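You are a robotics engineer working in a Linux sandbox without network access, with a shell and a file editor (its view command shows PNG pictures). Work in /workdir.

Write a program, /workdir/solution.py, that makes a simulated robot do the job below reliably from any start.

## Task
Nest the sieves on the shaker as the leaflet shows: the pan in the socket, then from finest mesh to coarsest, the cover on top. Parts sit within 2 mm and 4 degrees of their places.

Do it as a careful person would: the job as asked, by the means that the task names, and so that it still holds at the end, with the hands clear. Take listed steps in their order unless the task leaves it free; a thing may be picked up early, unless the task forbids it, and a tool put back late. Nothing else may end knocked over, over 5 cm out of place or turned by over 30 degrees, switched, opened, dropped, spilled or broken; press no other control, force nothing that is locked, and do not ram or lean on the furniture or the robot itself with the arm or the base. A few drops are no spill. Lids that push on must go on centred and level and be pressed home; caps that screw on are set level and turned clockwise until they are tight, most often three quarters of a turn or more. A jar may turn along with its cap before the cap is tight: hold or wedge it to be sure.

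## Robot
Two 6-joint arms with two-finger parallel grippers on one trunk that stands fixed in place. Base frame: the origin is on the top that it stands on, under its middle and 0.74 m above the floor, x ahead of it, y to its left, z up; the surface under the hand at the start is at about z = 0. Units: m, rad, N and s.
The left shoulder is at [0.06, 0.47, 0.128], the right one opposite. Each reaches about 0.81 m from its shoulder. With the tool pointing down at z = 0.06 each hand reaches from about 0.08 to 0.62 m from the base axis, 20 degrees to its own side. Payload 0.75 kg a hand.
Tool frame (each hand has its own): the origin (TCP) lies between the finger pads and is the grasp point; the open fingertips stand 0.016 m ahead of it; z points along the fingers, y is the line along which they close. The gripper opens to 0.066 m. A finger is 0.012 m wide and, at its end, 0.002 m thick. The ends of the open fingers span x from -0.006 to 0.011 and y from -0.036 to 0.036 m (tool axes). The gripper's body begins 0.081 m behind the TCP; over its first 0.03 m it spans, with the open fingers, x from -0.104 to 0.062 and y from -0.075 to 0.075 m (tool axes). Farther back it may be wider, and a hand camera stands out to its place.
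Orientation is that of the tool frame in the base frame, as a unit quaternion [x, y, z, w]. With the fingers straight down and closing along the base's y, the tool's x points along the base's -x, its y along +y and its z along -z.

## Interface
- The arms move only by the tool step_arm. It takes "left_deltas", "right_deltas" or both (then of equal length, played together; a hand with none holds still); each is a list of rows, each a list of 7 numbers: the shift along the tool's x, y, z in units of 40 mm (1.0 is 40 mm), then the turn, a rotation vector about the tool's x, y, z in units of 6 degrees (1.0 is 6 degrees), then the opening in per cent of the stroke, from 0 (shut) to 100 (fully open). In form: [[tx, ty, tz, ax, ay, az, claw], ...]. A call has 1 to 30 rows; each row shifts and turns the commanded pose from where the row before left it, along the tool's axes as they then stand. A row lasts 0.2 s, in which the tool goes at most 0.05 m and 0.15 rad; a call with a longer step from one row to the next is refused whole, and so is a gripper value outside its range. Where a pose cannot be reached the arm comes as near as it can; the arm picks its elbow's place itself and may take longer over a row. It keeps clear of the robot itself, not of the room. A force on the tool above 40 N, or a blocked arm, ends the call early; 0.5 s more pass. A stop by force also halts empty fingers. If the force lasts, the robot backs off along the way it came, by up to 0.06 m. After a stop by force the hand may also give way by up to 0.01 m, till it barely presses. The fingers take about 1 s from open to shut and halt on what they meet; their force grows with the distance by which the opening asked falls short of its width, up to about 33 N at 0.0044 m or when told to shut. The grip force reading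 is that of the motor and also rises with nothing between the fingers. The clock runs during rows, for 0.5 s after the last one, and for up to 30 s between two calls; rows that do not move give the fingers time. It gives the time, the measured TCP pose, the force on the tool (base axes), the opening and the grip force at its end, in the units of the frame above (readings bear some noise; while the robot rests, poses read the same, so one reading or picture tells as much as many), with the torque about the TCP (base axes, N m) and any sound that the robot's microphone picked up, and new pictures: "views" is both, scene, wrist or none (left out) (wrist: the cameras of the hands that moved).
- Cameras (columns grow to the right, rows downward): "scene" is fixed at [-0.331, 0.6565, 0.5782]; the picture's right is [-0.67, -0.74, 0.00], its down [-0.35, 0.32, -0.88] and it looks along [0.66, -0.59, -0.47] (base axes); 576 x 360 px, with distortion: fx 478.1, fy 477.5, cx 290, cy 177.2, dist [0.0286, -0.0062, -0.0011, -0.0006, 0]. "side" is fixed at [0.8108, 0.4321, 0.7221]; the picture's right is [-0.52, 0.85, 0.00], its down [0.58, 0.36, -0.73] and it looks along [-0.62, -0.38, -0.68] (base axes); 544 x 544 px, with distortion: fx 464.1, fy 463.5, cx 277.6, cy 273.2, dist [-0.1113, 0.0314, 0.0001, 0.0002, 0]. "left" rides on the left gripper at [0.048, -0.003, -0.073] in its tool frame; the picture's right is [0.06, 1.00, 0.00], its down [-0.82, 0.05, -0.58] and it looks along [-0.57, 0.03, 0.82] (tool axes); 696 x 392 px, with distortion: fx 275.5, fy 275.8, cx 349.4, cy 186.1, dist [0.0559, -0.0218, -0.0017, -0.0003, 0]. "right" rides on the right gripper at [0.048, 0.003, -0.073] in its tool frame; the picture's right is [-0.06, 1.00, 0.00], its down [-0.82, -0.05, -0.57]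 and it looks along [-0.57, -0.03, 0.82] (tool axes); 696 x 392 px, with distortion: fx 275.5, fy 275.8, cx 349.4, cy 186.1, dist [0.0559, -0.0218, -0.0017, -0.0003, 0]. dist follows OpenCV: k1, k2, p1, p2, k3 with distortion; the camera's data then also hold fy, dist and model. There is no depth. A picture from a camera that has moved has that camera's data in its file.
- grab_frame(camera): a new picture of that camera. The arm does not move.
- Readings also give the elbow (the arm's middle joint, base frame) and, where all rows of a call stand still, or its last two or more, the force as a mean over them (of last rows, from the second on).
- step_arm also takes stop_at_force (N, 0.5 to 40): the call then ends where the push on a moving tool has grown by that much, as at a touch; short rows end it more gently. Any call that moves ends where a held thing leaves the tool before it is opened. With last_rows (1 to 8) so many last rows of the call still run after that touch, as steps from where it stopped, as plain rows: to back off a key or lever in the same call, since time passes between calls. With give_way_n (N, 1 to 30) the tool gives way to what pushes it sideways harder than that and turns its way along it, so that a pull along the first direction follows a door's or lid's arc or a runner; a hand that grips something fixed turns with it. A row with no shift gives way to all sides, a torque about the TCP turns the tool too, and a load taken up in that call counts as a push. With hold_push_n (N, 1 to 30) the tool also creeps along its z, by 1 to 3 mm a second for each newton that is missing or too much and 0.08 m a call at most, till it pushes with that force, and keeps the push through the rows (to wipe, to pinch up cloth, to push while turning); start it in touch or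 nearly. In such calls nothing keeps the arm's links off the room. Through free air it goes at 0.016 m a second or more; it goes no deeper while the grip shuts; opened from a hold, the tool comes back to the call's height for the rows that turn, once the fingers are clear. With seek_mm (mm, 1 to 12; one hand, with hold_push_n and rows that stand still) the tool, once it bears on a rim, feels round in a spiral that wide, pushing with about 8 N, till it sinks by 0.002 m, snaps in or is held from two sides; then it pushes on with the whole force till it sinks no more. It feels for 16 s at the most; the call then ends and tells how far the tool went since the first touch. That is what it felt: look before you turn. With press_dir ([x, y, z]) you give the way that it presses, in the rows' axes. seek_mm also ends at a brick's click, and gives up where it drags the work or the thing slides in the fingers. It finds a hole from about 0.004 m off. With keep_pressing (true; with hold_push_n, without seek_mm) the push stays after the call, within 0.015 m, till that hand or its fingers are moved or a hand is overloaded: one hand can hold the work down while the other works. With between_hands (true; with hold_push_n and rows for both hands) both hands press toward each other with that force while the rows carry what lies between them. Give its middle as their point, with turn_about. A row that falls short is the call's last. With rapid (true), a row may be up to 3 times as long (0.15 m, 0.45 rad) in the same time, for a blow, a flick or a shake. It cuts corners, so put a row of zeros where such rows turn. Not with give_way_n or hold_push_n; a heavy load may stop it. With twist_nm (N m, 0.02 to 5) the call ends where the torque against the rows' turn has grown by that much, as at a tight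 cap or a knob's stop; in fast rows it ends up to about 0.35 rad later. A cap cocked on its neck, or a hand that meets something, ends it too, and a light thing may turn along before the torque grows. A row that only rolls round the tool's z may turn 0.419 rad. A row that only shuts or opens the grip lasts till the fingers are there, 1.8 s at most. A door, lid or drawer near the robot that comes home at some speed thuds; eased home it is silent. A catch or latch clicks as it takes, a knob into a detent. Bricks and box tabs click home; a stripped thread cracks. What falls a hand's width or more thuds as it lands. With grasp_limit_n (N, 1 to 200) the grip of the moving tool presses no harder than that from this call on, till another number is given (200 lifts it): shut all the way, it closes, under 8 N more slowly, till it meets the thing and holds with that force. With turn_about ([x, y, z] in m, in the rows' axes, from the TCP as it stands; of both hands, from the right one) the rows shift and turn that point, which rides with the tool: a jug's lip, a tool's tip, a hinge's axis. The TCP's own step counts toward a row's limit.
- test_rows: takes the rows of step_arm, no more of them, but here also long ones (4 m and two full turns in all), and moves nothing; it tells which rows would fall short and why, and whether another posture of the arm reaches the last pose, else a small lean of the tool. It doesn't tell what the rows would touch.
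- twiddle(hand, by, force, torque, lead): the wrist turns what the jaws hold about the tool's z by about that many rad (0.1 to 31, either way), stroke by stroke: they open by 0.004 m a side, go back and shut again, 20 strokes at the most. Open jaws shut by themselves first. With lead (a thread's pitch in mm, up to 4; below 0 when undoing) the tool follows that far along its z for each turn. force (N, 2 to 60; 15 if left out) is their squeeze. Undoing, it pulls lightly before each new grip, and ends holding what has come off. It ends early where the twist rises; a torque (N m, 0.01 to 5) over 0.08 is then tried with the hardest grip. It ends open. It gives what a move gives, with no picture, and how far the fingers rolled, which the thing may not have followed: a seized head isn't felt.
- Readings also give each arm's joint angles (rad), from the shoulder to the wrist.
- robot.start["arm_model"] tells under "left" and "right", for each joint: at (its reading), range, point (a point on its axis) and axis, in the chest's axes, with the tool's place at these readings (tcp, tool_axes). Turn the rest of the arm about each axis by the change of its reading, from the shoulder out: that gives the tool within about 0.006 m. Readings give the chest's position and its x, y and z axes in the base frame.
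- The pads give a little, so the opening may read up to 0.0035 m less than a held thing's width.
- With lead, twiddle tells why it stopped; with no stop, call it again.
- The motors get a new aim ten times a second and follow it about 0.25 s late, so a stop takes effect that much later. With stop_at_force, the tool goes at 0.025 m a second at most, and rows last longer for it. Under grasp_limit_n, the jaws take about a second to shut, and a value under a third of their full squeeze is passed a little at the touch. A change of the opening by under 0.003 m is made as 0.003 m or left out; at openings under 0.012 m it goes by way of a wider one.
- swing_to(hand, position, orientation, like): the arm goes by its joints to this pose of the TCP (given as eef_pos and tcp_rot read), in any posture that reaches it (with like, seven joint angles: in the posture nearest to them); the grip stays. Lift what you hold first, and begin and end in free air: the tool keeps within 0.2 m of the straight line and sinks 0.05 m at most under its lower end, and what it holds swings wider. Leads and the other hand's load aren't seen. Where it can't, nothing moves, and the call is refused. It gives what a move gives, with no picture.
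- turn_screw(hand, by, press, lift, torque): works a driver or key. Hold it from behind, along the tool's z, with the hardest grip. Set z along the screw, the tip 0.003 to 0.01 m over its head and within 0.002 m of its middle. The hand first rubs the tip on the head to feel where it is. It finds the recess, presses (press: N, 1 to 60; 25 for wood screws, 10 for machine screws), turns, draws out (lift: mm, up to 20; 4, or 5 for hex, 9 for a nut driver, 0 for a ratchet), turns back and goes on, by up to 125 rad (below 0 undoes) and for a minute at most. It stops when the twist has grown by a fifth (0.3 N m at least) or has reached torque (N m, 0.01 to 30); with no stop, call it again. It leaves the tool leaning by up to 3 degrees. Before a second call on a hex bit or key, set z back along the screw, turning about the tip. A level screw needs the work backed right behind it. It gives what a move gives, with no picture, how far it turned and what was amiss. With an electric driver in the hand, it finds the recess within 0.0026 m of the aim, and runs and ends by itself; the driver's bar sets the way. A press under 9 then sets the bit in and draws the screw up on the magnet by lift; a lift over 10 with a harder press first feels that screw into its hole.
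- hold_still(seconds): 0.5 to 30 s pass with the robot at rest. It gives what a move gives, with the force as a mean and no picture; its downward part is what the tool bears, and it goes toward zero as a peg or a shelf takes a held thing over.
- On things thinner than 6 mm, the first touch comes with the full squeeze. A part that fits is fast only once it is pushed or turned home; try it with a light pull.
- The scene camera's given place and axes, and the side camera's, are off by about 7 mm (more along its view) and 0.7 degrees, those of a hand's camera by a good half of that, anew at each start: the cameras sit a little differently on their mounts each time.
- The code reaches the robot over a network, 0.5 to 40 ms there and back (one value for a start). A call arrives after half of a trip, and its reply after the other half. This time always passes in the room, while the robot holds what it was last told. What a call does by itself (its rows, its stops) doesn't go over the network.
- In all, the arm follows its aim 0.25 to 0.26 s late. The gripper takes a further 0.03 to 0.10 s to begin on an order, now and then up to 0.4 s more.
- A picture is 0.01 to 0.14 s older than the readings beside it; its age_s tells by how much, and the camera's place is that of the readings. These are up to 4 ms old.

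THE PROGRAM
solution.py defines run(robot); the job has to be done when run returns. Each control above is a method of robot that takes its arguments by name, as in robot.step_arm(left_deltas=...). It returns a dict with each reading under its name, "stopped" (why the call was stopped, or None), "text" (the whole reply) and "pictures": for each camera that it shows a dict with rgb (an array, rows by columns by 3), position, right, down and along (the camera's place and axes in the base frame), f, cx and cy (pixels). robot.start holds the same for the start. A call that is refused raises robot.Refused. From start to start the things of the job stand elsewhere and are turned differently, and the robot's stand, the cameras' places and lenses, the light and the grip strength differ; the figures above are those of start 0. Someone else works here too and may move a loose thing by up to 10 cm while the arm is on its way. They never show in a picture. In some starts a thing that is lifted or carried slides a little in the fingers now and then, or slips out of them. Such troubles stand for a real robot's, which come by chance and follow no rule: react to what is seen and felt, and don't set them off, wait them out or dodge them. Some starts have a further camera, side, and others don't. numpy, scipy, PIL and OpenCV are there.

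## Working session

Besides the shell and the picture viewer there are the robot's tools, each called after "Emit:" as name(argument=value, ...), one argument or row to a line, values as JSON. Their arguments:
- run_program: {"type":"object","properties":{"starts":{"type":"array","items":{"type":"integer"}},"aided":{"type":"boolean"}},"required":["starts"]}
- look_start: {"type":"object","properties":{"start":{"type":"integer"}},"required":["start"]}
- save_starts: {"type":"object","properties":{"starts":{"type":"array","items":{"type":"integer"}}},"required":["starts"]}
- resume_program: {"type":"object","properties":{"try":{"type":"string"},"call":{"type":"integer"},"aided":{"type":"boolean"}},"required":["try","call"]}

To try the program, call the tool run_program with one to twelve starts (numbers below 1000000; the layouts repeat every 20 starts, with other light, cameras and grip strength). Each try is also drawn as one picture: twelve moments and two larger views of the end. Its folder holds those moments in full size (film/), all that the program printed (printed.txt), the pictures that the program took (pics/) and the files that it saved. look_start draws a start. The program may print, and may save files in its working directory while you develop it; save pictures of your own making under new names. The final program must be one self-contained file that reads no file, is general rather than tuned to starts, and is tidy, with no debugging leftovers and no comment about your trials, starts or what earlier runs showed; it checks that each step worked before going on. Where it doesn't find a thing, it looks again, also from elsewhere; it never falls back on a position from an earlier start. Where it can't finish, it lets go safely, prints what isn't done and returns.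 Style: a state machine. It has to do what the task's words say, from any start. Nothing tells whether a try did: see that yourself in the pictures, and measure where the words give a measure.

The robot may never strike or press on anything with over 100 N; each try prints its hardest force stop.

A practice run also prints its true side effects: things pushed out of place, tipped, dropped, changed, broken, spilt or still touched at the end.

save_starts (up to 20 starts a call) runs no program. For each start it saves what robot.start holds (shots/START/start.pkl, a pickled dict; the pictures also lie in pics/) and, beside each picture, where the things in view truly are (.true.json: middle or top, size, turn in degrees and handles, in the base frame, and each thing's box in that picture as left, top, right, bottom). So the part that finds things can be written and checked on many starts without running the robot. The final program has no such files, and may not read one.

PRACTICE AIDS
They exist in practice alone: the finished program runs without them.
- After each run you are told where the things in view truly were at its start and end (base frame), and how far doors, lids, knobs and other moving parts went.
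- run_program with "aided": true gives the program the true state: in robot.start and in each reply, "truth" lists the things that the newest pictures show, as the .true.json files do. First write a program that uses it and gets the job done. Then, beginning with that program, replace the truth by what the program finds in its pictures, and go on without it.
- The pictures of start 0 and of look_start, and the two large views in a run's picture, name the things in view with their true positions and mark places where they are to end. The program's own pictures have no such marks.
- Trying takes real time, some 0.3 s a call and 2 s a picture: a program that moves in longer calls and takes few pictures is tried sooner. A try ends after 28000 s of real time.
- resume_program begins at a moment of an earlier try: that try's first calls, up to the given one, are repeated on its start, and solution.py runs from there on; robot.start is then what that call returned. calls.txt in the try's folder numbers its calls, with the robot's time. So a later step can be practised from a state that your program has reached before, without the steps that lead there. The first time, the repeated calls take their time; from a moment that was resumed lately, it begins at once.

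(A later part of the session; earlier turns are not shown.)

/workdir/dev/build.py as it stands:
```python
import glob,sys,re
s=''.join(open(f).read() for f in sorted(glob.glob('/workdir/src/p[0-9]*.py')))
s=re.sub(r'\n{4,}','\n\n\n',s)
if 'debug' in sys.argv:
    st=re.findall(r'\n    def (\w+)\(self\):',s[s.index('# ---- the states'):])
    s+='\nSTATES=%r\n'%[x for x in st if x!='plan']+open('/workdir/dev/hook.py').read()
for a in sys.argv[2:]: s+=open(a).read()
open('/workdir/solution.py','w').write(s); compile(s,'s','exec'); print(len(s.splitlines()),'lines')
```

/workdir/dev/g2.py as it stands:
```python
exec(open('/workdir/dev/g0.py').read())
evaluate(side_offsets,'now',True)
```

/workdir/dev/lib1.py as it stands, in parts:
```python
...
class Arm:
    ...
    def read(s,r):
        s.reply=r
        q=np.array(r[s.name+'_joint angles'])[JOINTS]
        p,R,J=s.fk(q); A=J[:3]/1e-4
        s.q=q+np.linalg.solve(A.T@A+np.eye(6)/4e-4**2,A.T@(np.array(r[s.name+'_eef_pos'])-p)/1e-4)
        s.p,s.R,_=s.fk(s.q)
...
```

```bash
cd /workdir && grep -v "nudge\|travel" runs/030_start70/debug.txt | grep -B7 -A3 "> inspect" | cut -c1-170; for s in 66 65 111 63; do echo == $s; grep -B7 "> withdraw" runs/030_start$s/debug.txt | cut -c1-150; done
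```

```text
   fit#76 pic80 SIEVE m0.78 s0.71 d [-0.   0.1  0. ] tilt [-0.3  0.3] tool [-3.3  0.2  0.7]
   truth red ([345, -92, 233], 1) on ([345, -92, 208], 0)
   final err [0.1 0.2 1.7]
> release red left try 1
   fit#77 pic81 SIEVE m0.68 s0.44 d [1.1 0.5 0.4] tilt [-0.   0.4] tool [31.3 -0.3 49.6]
   fit#78 pic81 SIEVE m0.60 s0.44 d [ 1.5 -0.1 -5.3] tilt [ 1.7 -2.1] tool [30.6 -0.2 49.9]
   truth red ([345, -92, 232], 0) on ([345, -92, 208], 0)
> inspect red left try 1
   fit#79 pic82 SIEVE m0.70 s1.00 d [ 1.1  0.6 -0. ] tilt [0.2 0.2] tool [-10.4  -1.3  88.5]
> gauge red left try 1
   side pic83 left [ 0.3 -0.1 -0.1 -0.2 -0.1  0.3]
--
   fit#98 pic101 COVER m0.78 s0.75 d [-0. -0. -0.] tilt [0.1 0.2] tool [14.6  0.6 17.1]
   truth cover ([346, -92, 279], 0) on ([345, -92, 256], 0)
   final err [ 0.2 -0.1  1.8]
> release cover left try 1
   fit#99 pic102 COVER m0.66 s0.43 d [ 1.1  0.5 -0.1] tilt [0.1 0.3] tool [43.9 -0.3 65.1]
   fit#100 pic102 COVER m0.65 s0.42 d [ 0.8  1.1 -5.7] tilt [0.2 0.2] tool [43.9 -0.3 64.4]
   truth cover ([346, -92, 278], 0) on ([345, -92, 256], 0)
> inspect cover left try 1
   fit#101 pic103 COVER m0.76 s1.00 d [0.7 1.1 0.1] tilt [-0.   0.5] tool [-14.2  -0.9  69.6]
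> gauge cover left try 1
   side pic104 left [ 0.1 -0.2 -0.2 -0.3 -0.2 -0.  -0.8  0.2]
== 66
> choose pan right try 0
     travel 1 to [ 206.1 -329.1  155.5] short [ 1.3  1.3 -1.1]
   scan pic 7 {'blue': 0.71, 'pan': 0.86, 'black': 0.76, 'yellow': 0.71} True
   grasp cost 0.0 lean 15 swerve -20 offsets [-0.2 -0.1 -0.1 -0.6  2.8 -1.4]
> reach pan right try 1
     travel 1 to [ 199.7 -331.6   94.7] short [0.3 0.7 0.4]
   fit#2 pic8 PAN m0.20 s1.00 d [-1.8  3.8 19.9] tilt [-5.8 -3.3] tool [ 3.7  3.2 35.4]
> withdraw pan right try 1
--
> choose green left try 0
     travel 1 to [182.7 285.9 119.3] short [ 3.  -3.2  1.3]
   scan pic 37 {'green': 0.53, 'cover': 0.84} True
   grasp cost 1.9 lean 25 swerve 67 offsets [ 0.3 -0.3 -0.2  0.7 -0.3 -5.9]
> reach green left try 1
     travel 2 to [163.7 280.8  71.9] short [ 1.5 -0.1  3.5]
   fit#33 pic38 SIEVE m0.49 s0.95 d [ 0.5 -1.5 11.8] tilt [-12.2  -2.8] tool [ 8.2 -0.8 42.1]
> withdraw green left try 1
== 65
> choose orange left try 0
     travel 1 to [354.3 145.6 156.2] short [-2.1 -0.5  3.6]
   scan pic 56 {'orange': 0.9, 'cover': 0.91} True
   grasp cost 0.1 lean 45 swerve 53 offsets [ 0.7  0.2 -0.  -1.9 -0.4  0.1]
> reach orange left try 1
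     travel 1 to [334.9 145.5  83.8] short [ 0.7  1.3 -6.2]
   fit#52 pic57 SIEVE m0.31 s1.00 d [ 2.6 -6.6 12.3] tilt [8.8 4.5] tool [ 1.7 -8.3 34.6]
> withdraw orange left try 1
== 111
> choose blue right try 0
     travel 1 to [ 350.  -209.6  159.3] short [-2.1  0.2  3.6]
   scan pic 25 {'blue': 0.87, 'black': 0.84} True
   grasp cost 0.0 lean 20 swerve 15 offsets [ 1.  -0.1 -0.  -1.  -0.8  1.2]
> reach blue right try 1
     travel 1 to [ 342.9 -211.    91.1] short [ 0.9  0.8 -4.2]
   fit#22 pic26 SIEVE m0.12 s0.93 d [-3.5  1.1 -8.4] tilt [-2.9  2.9] tool [13.6  3.4 53.4]
> withdraw blue right try 1
== 63
> choose green left try 0
     travel 1 to [170.2 250.6 146.8] short [ 1.5 -2.8 -1. ]
   scan pic 35 {'red': 0.81, 'green': 0.8} True
   grasp cost 0.5 lean 40 swerve -50 offsets [-1.4 -0.4  0.2  2.7  1.9 -4.5]
> reach green left try 1
     travel 1 to [159.3 264.   82.6] short [-0.2 -0.9  0.3]
   fit#32 pic36 SIEVE m0.13 s0.93 d [-8.1  0.4  1.2] tilt [ 0.1 -2.1] tool [13.1 -7.  45.8]
> withdraw green left try 1
```

```bash
cd /workdir && grep -H "has left the fingers" runs/*/printed.txt runs/*/debug.txt 2>/dev/null | grep -v END | sed 's/runs\///; s/\/[a-z]*.txt:The//; s/part has.*//' | sort | tr '\n' ';'; echo; ls runs | wc -l; cat dev/slips.py | head -30; grep -h "stopped in row" runs/*/printed.txt runs/*/debug.txt | grep -v END | sed 's/.*stopped in row//' | cut -c1-50 | sort | uniq -c | sort -rn | head -30
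```

```text
014_start16 red ;015_start13 pan ;015_start13 pan ;015_start13 pan ;015_start22 orange ;015_start23 green ;015_start23 green ;015_start31 purple ;017_start13 purple ;017_start14 cover ;018_start44 black ;018_start49 black ;018_start50 green ;018_start58 black ;018_start58 purple ;019_start103 pan ;019_start107 red ;019_start109 black ;019_start110 green ;019_start110 yellow ;020_start104 green ;024_start60 black ;024_start60 cover ;024_start60 pan ;024_start60 red ;025_start104 black ;026_start11 pan ;027_start11 pan ;027_start11 yellow ;027_start11 yellow ;028_start63 blue ;028_start70 green ;029_start114 red ;029_start123 orange ;029_start123 purple ;
132
exec(open('/workdir/dev/dbg.py').read())
for run in sys.argv[1:]:
    try: L=pickle.load(open(run+'/log.pkl','rb')); lines=open(run+'/debug.txt').read().split('\n')
    except Exception: continue
    ms=L['moves']; names=[l.split()[1] for l in lines if 'has left the fingers' in l]; k=0
    for i,m in enumerate(ms):
        if i and m['state'] in('recover','lost') and ms[i-1]['state'] not in('recover','lost'):
            p=ms[i-1]; ch=Chain(L['start'],p['arm']); print(run[5:],names[k] if k<len(names) else '?',p['state'],'from',(ch.pose(p['r0'])[0]/MM).round(),'at',(ch.pose(p['read'])[0]/MM).round()); k+=1
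      8  8 (right hand): the held thing left the tool; the
      7  8 (left hand): the held thing left the tool; the 
      3  6 (left hand): the held thing left the tool; the 
      3  1 (right hand): the held thing left the tool; the
      3  1 (left hand): the held thing left the tool; the 
      2  9 (left hand): the held thing left the tool; the 
      2  5 (right hand): the held thing left the tool; the
      2  11 (left hand): the held thing left the tool; the
      2  1 (right hand): the force on the tool passed its 
      1  6 (right hand): the held thing left the tool; the
      1  5 (left hand): the held thing left the tool; the 
      1  4 (right hand): the held thing left the tool; the
      1  27 (right hand): the held thing left the tool; th
      1  26 (right hand): the held thing left the tool; th
      1  16 (left hand): the held thing left the tool; the
      1  12 (right hand): the held thing left the tool; th
      1  12 (left hand): the held thing left the tool; the
      1  10 (left hand): the held thing left the tool; the
```

```bash
cd /workdir && python3 dev/build.py && cp solution.py tmp/solution_v8.py && rm -rf tmp/src_v8 && cp -r src tmp/src_v8 && awk 'length>120' solution.py | wc -l; grep -n "open(\|pickle\|truth\|debug" solution.py; python3 -m pyflakes solution.py 2>&1 | head
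```

```text
1617 lines
0
python3.13: No module named pyflakes
```

Emit:
run_program(
  starts=[124,125,126,127,128,129,130,131,132,133,134,135],
)

```text
start 124: the program ran to its end; ended at 1203 s after 1002 calls; force stops 0; side effects: none; picture: runs/031_start124/film.png
truly, at the start (base frame, m): sieve shaker middle [0.35, -0.09, 0.042], turned -90.0 degrees; receiver pan middle [0.258, -0.37, 0.026], turned -30.0 degrees; purple test sieve middle [0.436, 0.2, 0.022], turned 16.0 degrees; blue test sieve middle [0.389, -0.321, 0.026], turned -110.0 degrees; green test sieve middle [0.265, 0.27, 0.026], turned -43.0 degrees; yellow test sieve middle [0.26, -0.237, 0.022], turned 170.0 degrees; orange test sieve middle [0.398, 0.094, 0.026], turned 123.0 degrees; red test sieve middle [0.284, 0.174, 0.026], turned 101.0 degrees; black test sieve middle [0.344, -0.405, 0.026], turned 152.0 degrees; sieve cover middle [0.287, 0.072, 0.024], turned -90.0 degrees; wide sieve board middle [0.33, 0.16, 0.005], turned -90.0 degrees; sieve nest leaflet middle [0.602, 0.188, 0.133], turned -90.0 degrees; short sieve board middle [0.334, -0.339, 0.005], turned -100.0 degrees
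truly, at the end (base frame, m): sieve shaker middle [0.35, -0.09, 0.042], turned -90.0 degrees; receiver pan middle [0.35, -0.091, 0.088], turned 7.0 degrees; purple test sieve middle [0.349, -0.091, 0.112], turned -23.0 degrees; blue test sieve middle [0.349, -0.091, 0.136], turned -120.0 degrees; green test sieve middle [0.349, -0.091, 0.16], turned -40.0 degrees; yellow test sieve middle [0.35, -0.09, 0.184], turned 134.0 degrees; orange test sieve middle [0.35, -0.089, 0.208], turned 137.0 degrees; red test sieve middle [0.35, -0.09, 0.232], turned 120.0 degrees; black test sieve middle [0.35, -0.09, 0.256], turned 172.0 degrees; sieve cover middle [0.35, -0.09, 0.278], turned -63.0 degrees; short sieve board middle [0.334, -0.339, 0.005], turned -100.0 degrees; wide sieve board middle [0.33, 0.16, 0.005], turned -90.0 degrees; sieve nest leaflet middle [0.602, 0.188, 0.133], turned -90.0 degrees

start 125: the program ran to its end; ended at 715 s after 620 calls; force stops 0; side effects: none; picture: runs/031_start125/film.png
truly, at the start (base frame, m): sieve shaker middle [0.35, -0.09, 0.042], turned -90.0 degrees; receiver pan middle [0.255, -0.346, 0.026], turned 142.0 degrees; purple test sieve middle [0.441, 0.16, 0.021], turned 177.0 degrees; blue test sieve middle [0.409, -0.264, 0.026], turned 53.0 degrees; green test sieve middle [0.27, 0.229, 0.026], turned -99.0 degrees; yellow test sieve middle [0.255, -0.231, 0.026], turned -149.0 degrees; orange test sieve middle [0.354, 0.141, 0.026], turned -1.0 degrees; red test sieve middle [0.372, 0.262, 0.026], turned 28.0 degrees; black test sieve middle [0.424, -0.389, 0.023], turned -86.0 degrees; sieve cover middle [0.266, 0.093, 0.024], turned 50.0 degrees; wide sieve board middle [0.33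, 0.16, 0.005], turned -90.0 degrees; short sieve board middle [0.333, -0.308, 0.005], turned -94.0 degrees; sieve nest leaflet middle [0.59, 0.226, 0.133], turned -88.0 degrees
truly, at the end (base frame, m): sieve shaker middle [0.35, -0.09, 0.042], turned -90.0 degrees; receiver pan middle [0.35, -0.09, 0.088], turned 162.0 degrees; purple test sieve middle [0.351, -0.091, 0.112], turned 134.0 degrees; blue test sieve middle [0.35, -0.091, 0.136], turned 68.0 degrees; green test sieve middle [0.35, -0.09, 0.16], turned -83.0 degrees; yellow test sieve middle [0.35, -0.089, 0.184], turned -144.0 degrees; orange test sieve middle [0.35, -0.09, 0.208], turned -52.0 degrees; red test sieve middle [0.35, -0.09, 0.232], turned 32.0 degrees; black test sieve middle [0.35, -0.091, 0.256], turned -45.0 degrees; sieve cover middle [0.35, -0.091, 0.278], turned 82.0 degrees; short sieve board middle [0.332, -0.308, 0.005], turned -94.0 degrees; wide sieve board middle [0.33, 0.16, 0.005], turned -90.0 degrees; sieve nest leaflet middle [0.59, 0.226, 0.133], turned -88.0 degrees

start 126: the program ran to its end; ended at 1009 s after 787 calls; force stops 0; side effects: none; picture: runs/031_start126/film.png
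truly, at the start (base frame, m): sieve shaker middle [0.242, -0.041, 0.042], turned 105.0 degrees; receiver pan middle [0.211, -0.324, 0.026], turned 0.0 degrees; purple test sieve middle [0.394, 0.167, 0.017], turned -4.0 degrees; blue test sieve middle [0.323, -0.23, 0.026], turned -86.0 degrees; green test sieve middle [0.184, 0.284, 0.024], turned -135.0 degrees; yellow test sieve middle [0.181, -0.236, 0.023], turned -12.0 degrees; orange test sieve middle [0.319, 0.131, 0.026], turned -92.0 degrees; red test sieve middle [0.351, 0.3, 0.026], turned 34.0 degrees; black test sieve middle [0.329, -0.319, 0.026], turned -86.0 degrees; sieve cover middle [0.217, 0.159, 0.024], turned -104.0 degrees; wide sieve board middle [0.279, 0.221, 0.005], turned -92.0 degrees; sieve nest leaflet middle [0.556, 0.203, 0.133], turned -87.0 degrees; short sieve board middle [0.283, -0.277, 0.005], turned -86.0 degrees
truly, at the end (base frame, m): sieve shaker middle [0.242, -0.041, 0.042], turned 105.0 degrees; receiver pan middle [0.242, -0.041, 0.088], turned 23.0 degrees; purple test sieve middle [0.242, -0.041, 0.112], turned -61.0 degrees; blue test sieve middle [0.242, -0.04, 0.136], turned -61.0 degrees; green test sieve middle [0.242, -0.04, 0.16], turned -70.0 degrees; yellow test sieve middle [0.242, -0.039, 0.184], turned -8.0 degrees; orange test sieve middle [0.242, -0.04, 0.208], turned -87.0 degrees; red test sieve middle [0.242, -0.041, 0.232], turned 32.0 degrees; black test sieve middle [0.243, -0.041, 0.256], turned 78.0 degrees; sieve cover middle [0.243, -0.041, 0.278], turned -82.0 degrees; short sieve board middle [0.281, -0.277, 0.005], turned -87.0 degrees; wide sieve board middle [0.277, 0.221, 0.005], turned -92.0 degrees; sieve nest leaflet middle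 [0.556, 0.203, 0.133], turned -87.0 degrees
A move ended early: stopped in row 11 (left hand): the held thing left the tool; the commanded pose is now the measured one
The red part has left the fingers.
A move ended early: stopped in row 1 (right hand): the held thing left the tool; the commanded pose is now the measured one
The black part has left the fingers.
A move ended early: stopped in row 8 (right hand): the held thing left the tool; the commanded pose is now the measured one
The black part has left the fingers.
A move ended early: stopped in row 21 (right hand): the held thing left the tool; the commanded pose is now the measured one
The black part has left the fingers.
A move ended early: stopped in row 1 (right hand): the held thing left the tool; the commanded pose is now the measured one
The black part has left the fingers.

start 127: the program ran to its end; ended at 651 s after 561 calls; force stops 0; side effects: none; picture: runs/031_start127/film.png
truly, at the start (base frame, m): sieve shaker middle [0.3, -0.04, 0.042], turned -90.0 degrees; receiver pan middle [0.209, -0.302, 0.026], turned -64.0 degrees; purple test sieve middle [0.356, 0.312, 0.026], turned 21.0 degrees; blue test sieve middle [0.324, -0.23, 0.026], turned -96.0 degrees; green test sieve middle [0.388, 0.21, 0.021], turned -138.0 degrees; yellow test sieve middle [0.189, -0.178, 0.022], turned 24.0 degrees; orange test sieve middle [0.346, 0.118, 0.026], turned 180.0 degrees; red test sieve middle [0.291, 0.205, 0.026], turned 26.0 degrees; black test sieve middle [0.315, -0.319, 0.026], turned -96.0 degrees; sieve cover middle [0.237, 0.122, 0.024], turned -90.0 degrees; wide sieve board middle [0.28, 0.21, 0.005], turned -90.0 degrees; short sieve board middle [0.276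, -0.27, 0.005], turned -96.0 degrees; sieve nest leaflet middle [0.543, 0.262, 0.133], turned -91.0 degrees
truly, at the end (base frame, m): sieve shaker middle [0.3, -0.04, 0.042], turned -90.0 degrees; receiver pan middle [0.3, -0.041, 0.088], turned -52.0 degrees; purple test sieve middle [0.3, -0.04, 0.112], turned 4.0 degrees; blue test sieve middle [0.3, -0.041, 0.136], turned -77.0 degrees; green test sieve middle [0.3, -0.04, 0.16], turned 174.0 degrees; yellow test sieve middle [0.3, -0.04, 0.184], turned -14.0 degrees; orange test sieve middle [0.3, -0.041, 0.208], turned -165.0 degrees; red test sieve middle [0.301, -0.04, 0.232], turned 40.0 degrees; black test sieve middle [0.3, -0.04, 0.256], turned -85.0 degrees; sieve cover middle [0.301, -0.04, 0.278], turned -62.0 degrees; short sieve board middle [0.277, -0.27, 0.005], turned -96.0 degrees; wide sieve board middle [0.28, 0.21, 0.005], turned -90.0 degrees; sieve nest leaflet middle [0.543, 0.262, 0.133], turned -91.0 degrees

start 128: the program ran to its end; ended at 631 s after 524 calls; force stops 0; side effects: none; picture: runs/031_start128/film.png
truly, at the start (base frame, m): sieve shaker middle [0.296, -0.052, 0.042], turned -90.0 degrees; receiver pan middle [0.201, -0.287, 0.026], turned 37.0 degrees; purple test sieve middle [0.166, 0.301, 0.022], turned -33.0 degrees; blue test sieve middle [0.333, -0.191, 0.026], turned 87.0 degrees; green test sieve middle [0.313, 0.302, 0.026], turned 129.0 degrees; yellow test sieve middle [0.237, -0.205, 0.026], turned -90.0 degrees; orange test sieve middle [0.312, 0.129, 0.026], turned -91.0 degrees; red test sieve middle [0.227, 0.218, 0.026], turned -91.0 degrees; black test sieve middle [0.36, -0.342, 0.022], turned -167.0 degrees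; sieve cover middle [0.226, 0.13, 0.024], turned -91.0 degrees; wide sieve board middle [0.27, 0.217, 0.005], turned -91.0 degrees; sieve nest leaflet middle [0.504, 0.224, 0.133], turned -88.0 degrees; short sieve board middle [0.28, -0.25, 0.005], turned -90.0 degrees
truly, at the end (base frame, m): sieve shaker middle [0.296, -0.052, 0.042], turned -90.0 degrees; receiver pan middle [0.296, -0.052, 0.088], turned 45.0 degrees; purple test sieve middle [0.296, -0.052, 0.112], turned 62.0 degrees; blue test sieve middle [0.296, -0.052, 0.136], turned 72.0 degrees; green test sieve middle [0.296, -0.052, 0.16], turned 127.0 degrees; yellow test sieve middle [0.295, -0.052, 0.184], turned -85.0 degrees; orange test sieve middle [0.295, -0.052, 0.208], turned -73.0 degrees; red test sieve middle [0.295, -0.052, 0.232], turned -70.0 degrees; black test sieve middle [0.296, -0.052, 0.256], turned -109.0 degrees; sieve cover middle [0.295, -0.053, 0.278], turned -62.0 degrees; short sieve board middle [0.28, -0.25, 0.005], turned -90.0 degrees; wide sieve board middle [0.27, 0.217, 0.005], turned -91.0 degrees; sieve nest leaflet middle [0.504, 0.224, 0.133], turned -88.0 degrees

start 129: the program ran to its end; ended at 616 s after 535 calls; force stops 0; side effects: none; picture: runs/031_start129/film.png
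truly, at the start (base frame, m): sieve shaker middle [0.284, -0.028, 0.042], turned 101.0 degrees; receiver pan middle [0.232, -0.297, 0.024], turned 161.0 degrees; purple test sieve middle [0.446, 0.231, 0.017], turned 106.0 degrees; blue test sieve middle [0.426, -0.149, 0.021], turned 56.0 degrees; green test sieve middle [0.246, 0.298, 0.026], turned 150.0 degrees; yellow test sieve middle [0.266, -0.179, 0.026], turned 2.0 degrees; orange test sieve middle [0.373, 0.122, 0.026], turned -90.0 degrees; red test sieve middle [0.342, 0.217, 0.026], turned -12.0 degrees; black test sieve middle [0.356, -0.281, 0.026], turned 86.0 degrees; sieve cover middle [0.287, 0.122, 0.024], turned -90.0 degrees; wide sieve board middle [0.33, 0.21, 0.005], turned -90.0 degrees; short sieve board middle [0.33, -0.25, 0.005], turned -90.0 degrees; sieve nest leaflet middle [0.608, 0.214, 0.133], turned -89.0 degrees
truly, at the end (base frame, m): sieve shaker middle [0.284, -0.028, 0.042], turned 101.0 degrees; receiver pan middle [0.284, -0.028, 0.088], turned -161.0 degrees; purple test sieve middle [0.285, -0.028, 0.112], turned 72.0 degrees; blue test sieve middle [0.284, -0.028, 0.136], turned 77.0 degrees; green test sieve middle [0.284, -0.028, 0.16], turned 149.0 degrees; yellow test sieve middle [0.284, -0.028, 0.184], turned 11.0 degrees; orange test sieve middle [0.284, -0.028, 0.208], turned -127.0 degrees; red test sieve middle [0.284, -0.028, 0.232], turned -4.0 degrees; black test sieve middle [0.284, -0.029, 0.256], turned 146.0 degrees; sieve cover middle [0.284, -0.029, 0.278], turned -68.0 degrees; short sieve board middle [0.33, -0.25, 0.005], turned -90.0 degrees; wide sieve board middle [0.327, 0.211, 0.005], turned -89.0 degrees; sieve nest leaflet middle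 [0.608, 0.214, 0.133], turned -89.0 degrees

start 130: the program ran to its end; ended at 634 s after 533 calls; force stops 0; side effects: none; picture: runs/031_start130/film.png
truly, at the start (base frame, m): sieve shaker middle [0.345, -0.092, 0.042], turned -95.0 degrees; receiver pan middle [0.282, -0.376, 0.026], turned 82.0 degrees; purple test sieve middle [0.378, 0.18, 0.026], turned -74.0 degrees; blue test sieve middle [0.431, -0.242, 0.023], turned 122.0 degrees; green test sieve middle [0.263, 0.231, 0.026], turned -60.0 degrees; yellow test sieve middle [0.25, -0.236, 0.026], turned -49.0 degrees; orange test sieve middle [0.39, 0.077, 0.026], turned -88.0 degrees; red test sieve middle [0.397, 0.265, 0.026], turned -160.0 degrees; black test sieve middle [0.369, -0.357, 0.026], turned 22.0 degrees; sieve cover middle [0.287, 0.082, 0.024], turned -155.0 degrees; wide sieve board middle [0.344, 0.163, 0.005], turned -88.0 degrees; sieve nest leaflet middle [0.572, 0.148, 0.133], turned -87.0 degrees; short sieve board middle [0.33, -0.3, 0.005], turned -90.0 degrees
truly, at the end (base frame, m): sieve shaker middle [0.345, -0.092, 0.042], turned -95.0 degrees; receiver pan middle [0.345, -0.092, 0.088], turned 124.0 degrees; purple test sieve middle [0.346, -0.092, 0.112], turned -136.0 degrees; blue test sieve middle [0.346, -0.092, 0.136], turned 146.0 degrees; green test sieve middle [0.345, -0.092, 0.16], turned -44.0 degrees; yellow test sieve middle [0.345, -0.092, 0.184], turned -47.0 degrees; orange test sieve middle [0.345, -0.092, 0.208], turned -72.0 degrees; red test sieve middle [0.344, -0.092, 0.232], turned -163.0 degrees; black test sieve middle [0.345, -0.092, 0.256], turned 75.0 degrees; sieve cover middle [0.345, -0.092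, 0.278], turned -129.0 degrees; short sieve board middle [0.329, -0.3, 0.005], turned -90.0 degrees; wide sieve board middle [0.344, 0.163, 0.005], turned -88.0 degrees; sieve nest leaflet middle [0.572, 0.148, 0.133], turned -87.0 degrees

start 131: the program ran to its end; ended at 756 s after 648 calls; force stops 0; side effects: none; picture: runs/031_start131/film.png
truly, at the start (base frame, m): sieve shaker middle [0.34, -0.039, 0.042], turned 106.0 degrees; receiver pan middle [0.283, -0.333, 0.026], turned -179.0 degrees; purple test sieve middle [0.39, 0.249, 0.026], turned 31.0 degrees; blue test sieve middle [0.349, -0.207, 0.026], turned 0.0 degrees; green test sieve middle [0.229, 0.289, 0.023], turned -97.0 degrees; yellow test sieve middle [0.257, -0.253, 0.026], turned 84.0 degrees; orange test sieve middle [0.409, 0.115, 0.026], turned 47.0 degrees; red test sieve middle [0.287, 0.21, 0.026], turned -90.0 degrees; black test sieve middle [0.378, -0.305, 0.026], turned -94.0 degrees; sieve cover middle [0.287, 0.122, 0.024], turned -90.0 degrees; wide sieve board middle [0.33, 0.21, 0.005], turned -90.0 degrees; short sieve board middle [0.338, -0.257, 0.005], turned -94.0 degrees; sieve nest leaflet middle [0.581, 0.259, 0.133], turned -92.0 degrees
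truly, at the end (base frame, m): sieve shaker middle [0.34, -0.039, 0.042], turned 106.0 degrees; receiver pan middle [0.339, -0.039, 0.088], turned -169.0 degrees; purple test sieve middle [0.34, -0.039, 0.112], turned 14.0 degrees; blue test sieve middle [0.34, -0.039, 0.136], turned 49.0 degrees; green test sieve middle [0.34, -0.039, 0.16], turned -170.0 degrees; yellow test sieve middle [0.34, -0.039, 0.184], turned 94.0 degrees; orange test sieve middle [0.34, -0.039, 0.208], turned 47.0 degrees; red test sieve middle [0.339, -0.039, 0.232], turned -73.0 degrees; black test sieve middle [0.34, -0.039, 0.256], turned -41.0 degrees; sieve cover middle [0.34, -0.04, 0.278], turned -67.0 degrees; short sieve board middle [0.338, -0.257, 0.005], turned -94.0 degrees; wide sieve board middle [0.33, 0.21, 0.005], turned -90.0 degrees; sieve nest leaflet middle [0.581, 0.259, 0.133], turned -92.0 degrees
A move ended early: stopped in row 8 (right hand): the held thing left the tool; the commanded pose is now the measured one
The blue part has left the fingers.

start 132: the program ran to its end; ended at 660 s after 588 calls; force stops 0; side effects: none; picture: runs/031_start132/film.png
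truly, at the start (base frame, m): sieve shaker middle [0.286, -0.041, 0.042], turned 7.0 degrees; receiver pan middle [0.215, -0.34, 0.026], turned 50.0 degrees; purple test sieve middle [0.366, 0.203, 0.022], turned 72.0 degrees; blue test sieve middle [0.367, -0.19, 0.026], turned -67.0 degrees; green test sieve middle [0.269, 0.311, 0.026], turned -169.0 degrees; yellow test sieve middle [0.238, -0.226, 0.026], turned 105.0 degrees; orange test sieve middle [0.3, 0.122, 0.026], turned -94.0 degrees; red test sieve middle [0.164, 0.288, 0.022], turned -133.0 degrees; black test sieve middle [0.322, -0.312, 0.026], turned -93.0 degrees; sieve cover middle [0.267, 0.214, 0.024], turned -164.0 degrees; short sieve board middle [0.28, -0.25, 0.005], turned -90.0 degrees; wide sieve board middle [0.264, 0.213, 0.005], turned -94.0 degrees; sieve nest leaflet middle [0.557, 0.26, 0.133], turned -88.0 degrees
truly, at the end (base frame, m): sieve shaker middle [0.286, -0.041, 0.042], turned 7.0 degrees; receiver pan middle [0.286, -0.04, 0.088], turned 76.0 degrees; purple test sieve middle [0.286, -0.041, 0.112], turned 43.0 degrees; blue test sieve middle [0.286, -0.041, 0.136], turned -44.0 degrees; green test sieve middle [0.286, -0.041, 0.16], turned 141.0 degrees; yellow test sieve middle [0.286, -0.041, 0.184], turned 110.0 degrees; orange test sieve middle [0.286, -0.041, 0.208], turned -79.0 degrees; red test sieve middle [0.286, -0.041, 0.232], turned -54.0 degrees; black test sieve middle [0.286, -0.041, 0.256], turned -42.0 degrees; sieve cover middle [0.285, -0.041, 0.278], turned -160.0 degrees; short sieve board middle [0.28, -0.25, 0.005], turned -90.0 degrees; wide sieve board middle [0.263, 0.213, 0.005], turned -94.0 degrees; sieve nest leaflet middle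 [0.557, 0.26, 0.133], turned -88.0 degrees

start 133: the program ran to its end; ended at 678 s after 569 calls; force stops 0; side effects: none; picture: runs/031_start133/film.png
truly, at the start (base frame, m): sieve shaker middle [0.279, -0.044, 0.042], turned 89.0 degrees; receiver pan middle [0.182, -0.335, 0.023], turned -56.0 degrees; purple test sieve middle [0.391, 0.153, 0.021], turned -17.0 degrees; blue test sieve middle [0.386, -0.248, 0.024], turned -130.0 degrees; green test sieve middle [0.232, 0.309, 0.026], turned -87.0 degrees; yellow test sieve middle [0.29, -0.211, 0.026], turned -14.0 degrees; orange test sieve middle [0.351, 0.323, 0.026], turned 162.0 degrees; red test sieve middle [0.27, 0.221, 0.026], turned -169.0 degrees; black test sieve middle [0.365, -0.352, 0.022], turned -105.0 degrees; sieve cover middle [0.3, 0.136, 0.024], turned 0.0 degrees; wide sieve board middle [0.279, 0.223, 0.005], turned -87.0 degrees; short sieve board middle [0.288, -0.256, 0.005], turned -95.0 degrees; sieve nest leaflet middle [0.561, 0.246, 0.133], turned -89.0 degrees
truly, at the end (base frame, m): sieve shaker middle [0.279, -0.044, 0.042], turned 89.0 degrees; receiver pan middle [0.278, -0.044, 0.088], turned -162.0 degrees; purple test sieve middle [0.278, -0.045, 0.112], turned -40.0 degrees; blue test sieve middle [0.278, -0.045, 0.136], turned -102.0 degrees; green test sieve middle [0.279, -0.044, 0.16], turned -132.0 degrees; yellow test sieve middle [0.279, -0.044, 0.184], turned 39.0 degrees; orange test sieve middle [0.279, -0.045, 0.208], turned 151.0 degrees; red test sieve middle [0.279, -0.045, 0.232], turned -156.0 degrees; black test sieve middle [0.279, -0.044, 0.256], turned -41.0 degrees; sieve cover middle [0.279, -0.044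, 0.278], turned 16.0 degrees; short sieve board middle [0.288, -0.256, 0.005], turned -95.0 degrees; wide sieve board middle [0.279, 0.223, 0.005], turned -87.0 degrees; sieve nest leaflet middle [0.561, 0.246, 0.133], turned -89.0 degrees

start 134: the program ran to its end; ended at 726 s after 618 calls; force stops 0; side effects: none; picture: runs/031_start134/film.png
truly, at the start (base frame, m): sieve shaker middle [0.35, -0.09, 0.042], turned -90.0 degrees; receiver pan middle [0.253, -0.323, 0.026], turned -146.0 degrees; purple test sieve middle [0.397, 0.271, 0.026], turned 118.0 degrees; blue test sieve middle [0.369, -0.224, 0.026], turned 56.0 degrees; green test sieve middle [0.222, 0.241, 0.021], turned -24.0 degrees; yellow test sieve middle [0.237, -0.215, 0.022], turned 26.0 degrees; orange test sieve middle [0.373, 0.072, 0.026], turned -90.0 degrees; red test sieve middle [0.362, 0.178, 0.026], turned 100.0 degrees; black test sieve middle [0.422, -0.376, 0.023], turned 45.0 degrees; sieve cover middle [0.287, 0.072, 0.024], turned -90.0 degrees; wide sieve board middle [0.33, 0.16, 0.005], turned -90.0 degrees; short sieve board middle [0.33, -0.3, 0.005], turned -90.0 degrees; sieve nest leaflet middle [0.605, 0.214, 0.133], turned -92.0 degrees
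truly, at the end (base frame, m): sieve shaker middle [0.35, -0.09, 0.042], turned -90.0 degrees; receiver pan middle [0.351, -0.09, 0.088], turned -131.0 degrees; purple test sieve middle [0.35, -0.09, 0.112], turned 117.0 degrees; blue test sieve middle [0.349, -0.09, 0.136], turned 30.0 degrees; green test sieve middle [0.35, -0.091, 0.16], turned -60.0 degrees; yellow test sieve middle [0.351, -0.09, 0.184], turned -28.0 degrees; orange test sieve middle [0.35, -0.09, 0.208], turned -132.0 degrees; red test sieve middle [0.35, -0.09, 0.232], turned 108.0 degrees; black test sieve middle [0.351, -0.09, 0.256], turned 81.0 degrees; sieve cover middle [0.351, -0.09, 0.278], turned -62.0 degrees; short sieve board middle [0.328, -0.3, 0.005], turned -90.0 degrees; wide sieve board middle [0.33, 0.16, 0.005], turned -90.0 degrees; sieve nest leaflet middle [0.605, 0.214, 0.133], turned -92.0 degrees

start 135: the program ran to its end; ended at 621 s after 506 calls; force stops 0; side effects: none; picture: runs/031_start135/film.png
truly, at the start (base frame, m): sieve shaker middle [0.335, -0.055, 0.042], turned -90.0 degrees; receiver pan middle [0.271, -0.321, 0.026], turned 168.0 degrees; purple test sieve middle [0.288, 0.206, 0.026], turned -161.0 degrees; blue test sieve middle [0.326, -0.215, 0.026], turned -18.0 degrees; green test sieve middle [0.321, 0.314, 0.026], turned -25.0 degrees; yellow test sieve middle [0.231, -0.185, 0.023], turned 113.0 degrees; orange test sieve middle [0.373, 0.122, 0.026], turned -90.0 degrees; red test sieve middle [0.404, 0.318, 0.026], turned -179.0 degrees; black test sieve middle [0.369, -0.327, 0.026], turned -73.0 degrees; sieve cover middle [0.287, 0.122, 0.024], turned -90.0 degrees; short sieve board middle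 [0.33, -0.25, 0.005], turned -90.0 degrees; wide sieve board middle [0.33, 0.21, 0.005], turned -90.0 degrees; sieve nest leaflet middle [0.593, 0.203, 0.133], turned -92.0 degrees
truly, at the end (base frame, m): sieve shaker middle [0.335, -0.055, 0.042], turned -90.0 degrees; receiver pan middle [0.335, -0.055, 0.088], turned -170.0 degrees; purple test sieve middle [0.335, -0.055, 0.112], turned -142.0 degrees; blue test sieve middle [0.335, -0.055, 0.136], turned -6.0 degrees; green test sieve middle [0.335, -0.055, 0.16], turned -87.0 degrees; yellow test sieve middle [0.335, -0.055, 0.184], turned 141.0 degrees; orange test sieve middle [0.334, -0.055, 0.208], turned -135.0 degrees; red test sieve middle [0.335, -0.056, 0.232], turned 171.0 degrees; black test sieve middle [0.335, -0.056, 0.256], turned -21.0 degrees; sieve cover middle [0.335, -0.056, 0.278], turned -65.0 degrees; short sieve board middle [0.33, -0.25, 0.005], turned -90.0 degrees; wide sieve board middle [0.33, 0.21, 0.005], turned -90.0 degrees; sieve nest leaflet middle [0.593, 0.203, 0.133], turned -92.0 degrees
```

```bash
cd /workdir && python3 dev/final.py runs/031_start1* 2>&1 | sed 's/\[.*//' | paste - - ; python3 dev/final.py all runs/031_start124 runs/031_start126 | cut -c1-120
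```

```text
runs/031_start124 103 	105 (-1.1,-1.1) (-1.2,-1.3) (-1.4,-0.9) (-0.7,-0.8) (-0.1,-0.2) (0.0,0.2) (0.1,0.0) (-0.5,-0.0) (-0.0,-0.2)
runs/031_start125 56 	662 (0.4,-0.9) (0.5,-1.2) (0.5,-0.9) (-0.3,0.2) (-0.0,0.4) (-0.2,0.1) (0.2,-0.1) (0.4,-0.2) (0.4,-0.4)
runs/031_start126 43 	836 (0.7,-0.7) (0.6,-0.7) (-0.2,0.5) (-0.2,0.8) (-0.0,0.8) (0.1,0.4) (0.2,-0.3) (0.4,-0.2) (0.7,-0.2)
runs/031_start127 48 	604 (-0.5,-0.2) (-0.1,-0.2) (0.3,-0.3) (0.3,-0.1) (0.1,-0.1) (0.0,-0.3) (0.4,0.1) (0.4,0.3) (0.6,0.1)
runs/031_start128 42 	564 (0.6,-0.2) (0.7,-0.2) (0.4,-0.2) (-0.1,-0.6) (-0.3,-0.4) (-0.5,-0.2) (-0.8,0.3) (-0.7,-0.2) (-0.8,-0.6)
runs/031_start129 43 	576 (0.7,0.0) (0.9,-0.2) (0.3,-0.2) (-0.1,-0.2) (-0.6,-0.2) (-0.7,-0.1) (-0.2,-0.1) (-0.4,-1.2) (-0.3,-0.9)
runs/031_start130 41 	571 (0.2,-0.3) (0.2,-0.3) (0.4,-0.1) (0.3,-0.2) (0.2,-0.4) (-0.2,-0.7) (-0.7,-0.6) (0.1,0.1) (-0.4,-0.5)
runs/031_start131 42 	693 (-0.0,0.2) (0.1,0.3) (-0.2,0.1) (-0.3,-0.0) (-0.2,0.0) (-0.5,0.2) (-0.5,-0.1) (0.1,-0.0) (-0.2,-0.5)
runs/031_start132 40 	632 (-0.5,0.3) (-0.6,0.1) (-0.7,-0.2) (-0.5,-0.4) (-0.4,-0.0) (-0.4,-0.4) (-0.4,-0.6) (-0.8,-0.8) (-1.2,-0.9)
runs/031_start133 42 	612 (-1.0,-0.7) (-0.7,-0.7) (-0.3,-0.2) (-0.1,0.4) (0.1,0.1) (0.1,-0.3) (-0.1,-0.7) (-0.3,-0.2) (0.3,-0.2)
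runs/031_start134 51 	661 (0.2,-0.2) (-0.0,-0.5) (-0.8,-0.3) (-0.1,-0.2) (0.4,0.1) (0.1,-0.2) (0.1,0.2) (0.7,0.3) (1.2,0.1)
runs/031_start135 43 	546 (0.2,0.5) (0.3,0.5) (0.8,0.6) (1.2,0.8) (1.2,1.0) (0.9,0.9) (1.1,0.8) (1.4,1.0) (2.2,1.2)
runs/031_start124 103 ['1040_right', '1046_right', '1052_right', '1055_left']
144 (-0.7,-0.4) (-0.5,-1.0) -- -- -- -- -- -- --
210 (-0.6,-0.4) (-0.4,-0.7) (-0.4,-0.2) (-0.1,-0.3) -- -- -- -- --
266 (-0.2,-0.5) (-0.1,-0.5) (0.4,0.3) (0.7,0.5) (0.9,0.4) -- -- -- --
317 (-0.3,-0.3) (-0.2,-0.5) (0.3,0.3) (0.5,0.4) (0.1,0.1) (0.1,0.3) -- -- (-1.8,-2.4)
377 (-0.9,-1.0) (-1.2,-1.4) (-1.5,-1.5) (-1.2,-1.5) (-0.9,-1.3) (-0.2,-0.9) (-1.4,0.7) -- (-2.7,-0.5)
413 (-1.1,-1.1) (-1.1,-1.2) (-1.4,-0.8) (-0.6,-0.5) (-0.2,0.0) (0.2,0.5) -- -- --
451 (-1.0,-1.1) (-1.0,-1.3) (-1.2,-0.9) (-0.5,-0.7) (0.0,-0.4) (0.3,0.1) -- -- --
491 (-1.0,-1.1) (-1.0,-1.3) (-1.1,-0.9) (-0.4,-0.6) (0.1,-0.1) (0.6,0.4) (-0.7,1.8) -- --
551 (-1.0,-0.9) (-1.0,-1.2) (-1.4,-0.9) (-0.6,-0.7) (-0.1,-0.3) (-0.5,0.6) (-0.4,0.6) (-1.6,-0.5) --
594 (-0.9,-1.1) (-1.0,-1.3) (-1.1,-0.9) (-0.4,-0.7) (-0.0,-0.3) (0.1,-0.1) (0.3,0.2) (-0.6,-0.4) (-0.8,-0.7)
637 (-1.0,-1.1) (-1.0,-1.3) (-1.3,-1.0) (-0.6,-0.7) (-0.0,-0.2) (-0.2,0.7) (-0.2,1.2) (-0.9,-0.1) --
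671 (-0.9,-1.1) (-1.0,-1.3) (-1.3,-0.9) (-0.6,-0.5) (-0.3,-0.1) (-0.2,0.7) (-0.1,1.0) (-0.7,0.3) --
730 (-1.0,-1.1) (-1.2,-1.3) (-1.4,-0.9) (-0.6,-0.5) (-0.1,-0.2) (-0.1,0.7) (-0.1,0.8) (-0.7,0.3) --
774 (-0.9,-1.2) (-1.1,-1.3) (-1.2,-1.0) (-0.6,-0.6) (-0.2,-0.3) (-0.3,0.5) (-0.4,0.5) (-0.8,-0.0) (-1.3,-0.0)
814 (-0.9,-1.0) (-1.1,-1.3) (-1.1,-0.8) (-0.6,-0.6) (-0.1,-0.1) (-0.2,0.5) (-0.0,0.2) (0.2,-0.1) --
856 (-0.9,-1.0) (-1.1,-1.3) (-1.2,-1.0) (-0.4,-0.5) (-0.0,-0.2) (-0.1,0.4) (0.1,0.1) (0.1,-0.3) (1.2,-0.1)
922 (-1.0,-1.1) (-1.1,-1.3) (-1.1,-0.9) (-0.5,-0.5) (-0.0,-0.2) (0.0,0.4) (0.0,0.1) (-0.1,-0.3) (-0.6,-0.8)
959 (-1.2,-1.1) (-1.1,-1.3) (-1.1,-1.0) (-0.6,-0.6) (-0.1,-0.0) (-0.1,0.4) (0.0,0.2) (-0.2,-0.2) (-0.4,-0.5)
100 (-1.1,-1.1) (-1.1,-1.3) (-1.2,-0.9) (-0.5,-0.6) (0.0,-0.2) (0.2,0.5) (0.1,0.2) (-0.5,-0.1) (-0.9,-0.5)
105 (-1.1,-1.1) (-1.2,-1.3) (-1.4,-0.9) (-0.7,-0.8) (-0.1,-0.2) (0.0,0.2) (0.1,0.0) (-0.5,-0.0) (-0.0,-0.2)
runs/031_start126 43 ['822_left', '830_left', '836_left', '839_right']
140 (0.4,-0.7) (0.4,-0.8) (0.5,-0.6) -- -- -- -- -- --
201 (0.5,-0.8) (0.2,-0.8) (-0.4,-0.0) (-0.4,0.0) -- -- -- -- --
254 (0.6,-0.8) (0.5,-0.9) (-0.1,-0.2) (-0.1,-0.3) -- -- -- -- --
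308 (0.6,-0.8) (0.5,-0.7) (-0.1,0.4) (0.1,0.8) (0.8,1.0) (-0.2,0.6) -- -- --
374 (0.6,-0.7) (0.5,-0.6) (-0.2,0.8) (-0.2,1.0) (-0.0,1.0) (0.1,1.1) (-0.8,0.5) -- --
478 (0.6,-0.6) (0.5,-0.6) (-0.3,0.7) (-0.1,0.9) (-0.0,0.9) (-0.0,0.7) (0.1,0.8) -- --
774 (0.5,-0.6) (0.3,-0.6) (-0.1,0.6) (-0.3,0.8) (-0.2,1.0) (-0.1,0.8) (0.1,-0.2) (-0.5,-0.6) --
836 (0.7,-0.7) (0.6,-0.7) (-0.2,0.5) (-0.2,0.8) (-0.0,0.8) (0.1,0.4) (0.2,-0.3) (0.4,-0.2) (0.7,-0.2)
```

```bash
cd /workdir && python3 - <<'E'
s=open('dev/truth_end.py').read().rstrip().rstrip('}')
s+="""'031_start124':[(350,-90),(350,-91),(349,-91),(349,-91),(349,-91),(350,-90),(350,-89),(350,-90),(350,-90),(350,-90)],
'031_start125':[(350,-90),(350,-90),(351,-91),(350,-91),(350,-90),(350,-89),(350,-90),(350,-90),(350,-91),(350,-91)],
'031_start126':[(242,-41),(242,-41),(242,-41),(242,-40),(242,-40),(242,-39),(242,-40),(242,-41),(243,-41),(243,-41)],
'031_start127':[(300,-40),(300,-41),(300,-40),(300,-41),(300,-40),(300,-40),(300,-41),(301,-40),(300,-40),(301,-40)],
'031_start128':[(296,-52),(296,-52),(296,-52),(296,-52),(296,-52),(295,-52),(295,-52),(295,-52),(296,-52),(295,-53)],
'031_start129':[(284,-28),(284,-28),(285,-28),(284,-28),(284,-28),(284,-28),(284,-28),(284,-28),(284,-29),(284,-29)],
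'031_start130':[(345,-92),(345,-92),(346,-92),(346,-92),(345,-92),(345,-92),(345,-92),(344,-92),(345,-92),(345,-92)],
'031_start131':[(340,-39),(339,-39),(340,-39),(340,-39),(340,-39),(340,-39),(340,-39),(339,-39),(340,-39),(340,-40)],
'031_start132':[(286,-41),(286,-40),(286,-41),(286,-41),(286,-41),(286,-41),(286,-41),(286,-41),(286,-41),(285,-41)],
'031_start133':[(279,-44),(278,-44),(278,-45),(278,-45),(279,-44),(279,-44),(279,-45),(279,-45),(279,-44),(279,-44)],
'031_start134':[(350,-90),(351,-90),(350,-90),(349,-90),(350,-91),(351,-90),(350,-90),(350,-90),(351,-90),(351,-90)],
'031_start135':[(335,-55),(335,-55),(335,-55),(335,-55),(335,-55),(335,-55),(334,-55),(335,-56),(335,-56),(335,-56)],
}
"""
open('dev/truth_end.py','w').write(s)
E
python3 dev/gset.py >/dev/null; python3 dev/g2.py | grep -v "runs/02"; cat dev/replay.py
```

```text
now nan 0 rms by level [0.41 0.4  0.44 0.46 0.46 0.44 0.48 0.48]
   mean left [-0.04 -0.01 -0.02 -0.02  0.03  0.03  0.03  0.04]
   mean right [0.03 0.13 0.1  0.06 0.05 0.09 0.14 0.03]
   slope at top: rms 0.56
   repeat slope: rms 0.40 mad 0.16
('runs/030_start111', 'left') [ 0.42  0.15  0.01 -0.02  0.69  0.15  0.02 -0.1 ]
('runs/030_start111', 'right') [-0.31  0.04  0.12 -0.38  0.36  0.61 -0.2   0.38]
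('runs/030_start119', 'left') [-0.15 -0.04  0.26 -0.03 -0.41 -0.27 -0.11  0.1 ]
('runs/030_start119', 'right') [-0.68 -0.   -0.06 -0.32 -0.33 -0.24  0.09 -0.77]
('runs/030_start123', 'left') [ 0.06  0.32 -0.24 -0.49  0.47 -0.6  -0.85 -0.58]
('runs/030_start123', 'right') [0.66 0.48 1.01 1.09 0.68 0.71 0.56 0.06]
('runs/030_start63', 'left') [-0.62 -0.09  0.13  0.41  0.3   0.67  0.46  0.35]
('runs/030_start63', 'right') [0.54 0.83 0.89 0.67 0.9  0.98 0.79 0.48]
('runs/030_start65', 'left') [-0.48 -0.36  0.72  0.41 -0.34  0.06  0.31 -0.41]
('runs/030_start65', 'right') [ 0.27  0.05  0.68  0.03  0.5  -0.23 -0.15  0.1 ]
('runs/030_start66', 'left') [ 0.08 -0.1   0.37 -0.35 -0.1  -0.07  0.49 -0.03]
('runs/030_start66', 'right') [-0.32 -0.62 -0.32 -0.03 -0.46  0.04  0.09 -0.31]
('runs/030_start70', 'left') [-0.54 -0.4  -0.22 -0.35 -0.32 -0.13  0.2  -0.42]
('runs/030_start70', 'right') [ 0.48  0.03  0.27  0.35  0.05 -0.    0.19  0.43]
('runs/030_start74', 'left') [-0.25 -0.25 -0.52  0.04  0.36  0.26  0.46 -0.07]
('runs/030_start74', 'right') [-0.34  0.52  0.15  0.16 -0.2  -0.21 -0.12 -0.57]
('runs/031_start124', 'right') [-0.07  0.32 -0.    0.03 -0.52  0.07  0.4  -0.05]
('runs/031_start124', 'left') [-0.27 -0.16  0.44 -0.12 -0.38  0.26 -0.11  0.14]
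('runs/031_start125', 'left') [-0.53  0.38 -0.09 -0.51 -0.12  0.06  0.83  0.66]
('runs/031_start125', 'right') [ 0.24 -0.25  0.37 -0.38  0.25 -0.12  0.29  0.25]
('runs/031_start126', 'left') [ 0.06 -0.51 -0.28 -0.84 -0.3  -0.07 -0.6  -0.45]
('runs/031_start126', 'right') [-0.94 -0.22 -0.   -0.84 -0.48 -0.41  0.34  0.11]
('runs/031_start127', 'left') [-0.26  0.65  0.08 -0.11  0.46 -0.42  0.39 -0.28]
('runs/031_start127', 'right') [-0.15  0.22 -0.27 -0.2   0.33  0.42 -0.18  0.22]
('runs/031_start128', 'left') [ 0.37  0.12 -0.52  0.23  0.18  0.4  -0.54  0.48]
('runs/031_start128', 'right') [-0.62 -0.38 -0.35 -0.77 -0.47  0.05  0.34  0.13]
('runs/031_start129', 'left') [-0.21  0.07 -0.14 -0.56 -0.51 -0.16 -0.36 -0.06]
('runs/031_start129', 'right') [-0.02 -0.31 -0.07  0.27  0.42  0.08  0.19  0.31]
('runs/031_start130', 'left') [-0.75 -0.5   0.06 -0.11 -0.58 -0.16  0.12 -0.56]
('runs/031_start130', 'right') [ 0.39  0.38 -0.32 -0.39 -0.28 -0.57 -0.01 -0.02]
('runs/031_start131', 'left') [ 0.31 -0.1  -0.2  -0.11 -0.25  0.3   0.07  0.2 ]
('runs/031_start131', 'right') [ 0.13  0.31  0.19  0.15  0.51 -0.38 -0.08  0.49]
('runs/031_start132', 'left') [-0.35 -0.5  -0.44  0.04 -0.04 -0.16 -0.55 -0.16]
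('runs/031_start132', 'right') [ 0.46  0.39  0.11  0.2  -0.04 -0.23  0.   -0.53]
('runs/031_start133', 'left') [ 0.38  1.03  0.16  0.15  0.59  0.14 -0.35  0.08]
('runs/031_start133', 'right') [ 0.    0.07  0.35 -0.05  0.36  0.27  0.11 -0.29]
('runs/031_start134', 'right') [-0.32 -0.42  0.64  0.51 -0.25  0.03  0.38 -0.15]
('runs/031_start134', 'left') [-0.4  -0.07  0.5  -0.32  0.02  0.28  0.09  0.25]
('runs/031_start135', 'left') [0.52 0.85 1.22 1.24 1.67 1.66 1.95 2.66]
('runs/031_start135', 'right') [ 0.12 -0.2  -0.28 -0.11 -0.63  0.52  0.44  0.03]
# replays the pictures of a run through the debug build, with a robot that follows its commands exactly
import sys,os,glob,json,pickle,cv2,numpy as np
from scipy.spatial.transform import Rotation as Ro
run=os.path.abspath(sys.argv[1]); n=run.split('start')[-1]
src=open(sys.argv[2] if len(sys.argv)>2 else '/workdir/solution.py').read()
P=[f for f in sorted(glob.glob(run+'/pics/*.png'),key=lambda f:int(os.path.basename(f).split('_')[0])) if not os.path.basename(f).startswith('000')]
start=pickle.load(open('/workdir/shots/%s/start.pkl'%n,'rb'))
os.chdir(run); G={'__name__':'__main__'}; exec(compile(src,'sol','exec'),G)
class R:
    class Refused(Exception): pass
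    def __init__(s): s.start=start; s.i=0; s.st={k:v for k,v in start.items() if k!='pictures'}
    def step_arm(s,**k):
        for key,rows in k.items():
            h=key.split('_')[0]; p=np.array(s.st[h+'_eef_pos']); A=Ro.from_quat(s.st[h+'_tcp_rot']).as_matrix()
            for r in rows: p=p+A@np.array(r[:3])*0.04; A=A@Ro.from_rotvec(np.radians(6)*np.array(r[3:6])).as_matrix()
            s.st[h+'_eef_pos']=p; s.st[h+'_tcp_rot']=Ro.from_matrix(A).as_quat()
            s.st[h+'_opening']=rows[-1][6]*0.00066 if rows[-1][6] else G['ST']['job'].kind.width-0.002
        return dict(s.st,stopped=None,text='')
    def grab_frame(s,camera):
        f=P[s.i]; s.i+=1; assert camera in f,(f,camera); m=json.load(open(f[:-4]+'.json')); m['rgb']=cv2.imread(f)[...,::-1]
        arm=[a for a in G['ST']['job'].arms if a.name==camera][0]
        A=np.array([m[k] for k in('right','down','along')]).T@arm.mount[1]
        s.st[camera+'_eef_pos']=m['position']-A@arm.mount[0]; s.st[camera+'_tcp_rot']=Ro.from_matrix(A).as_quat()
        return dict(pictures={camera:m})
G['run'](R())
```

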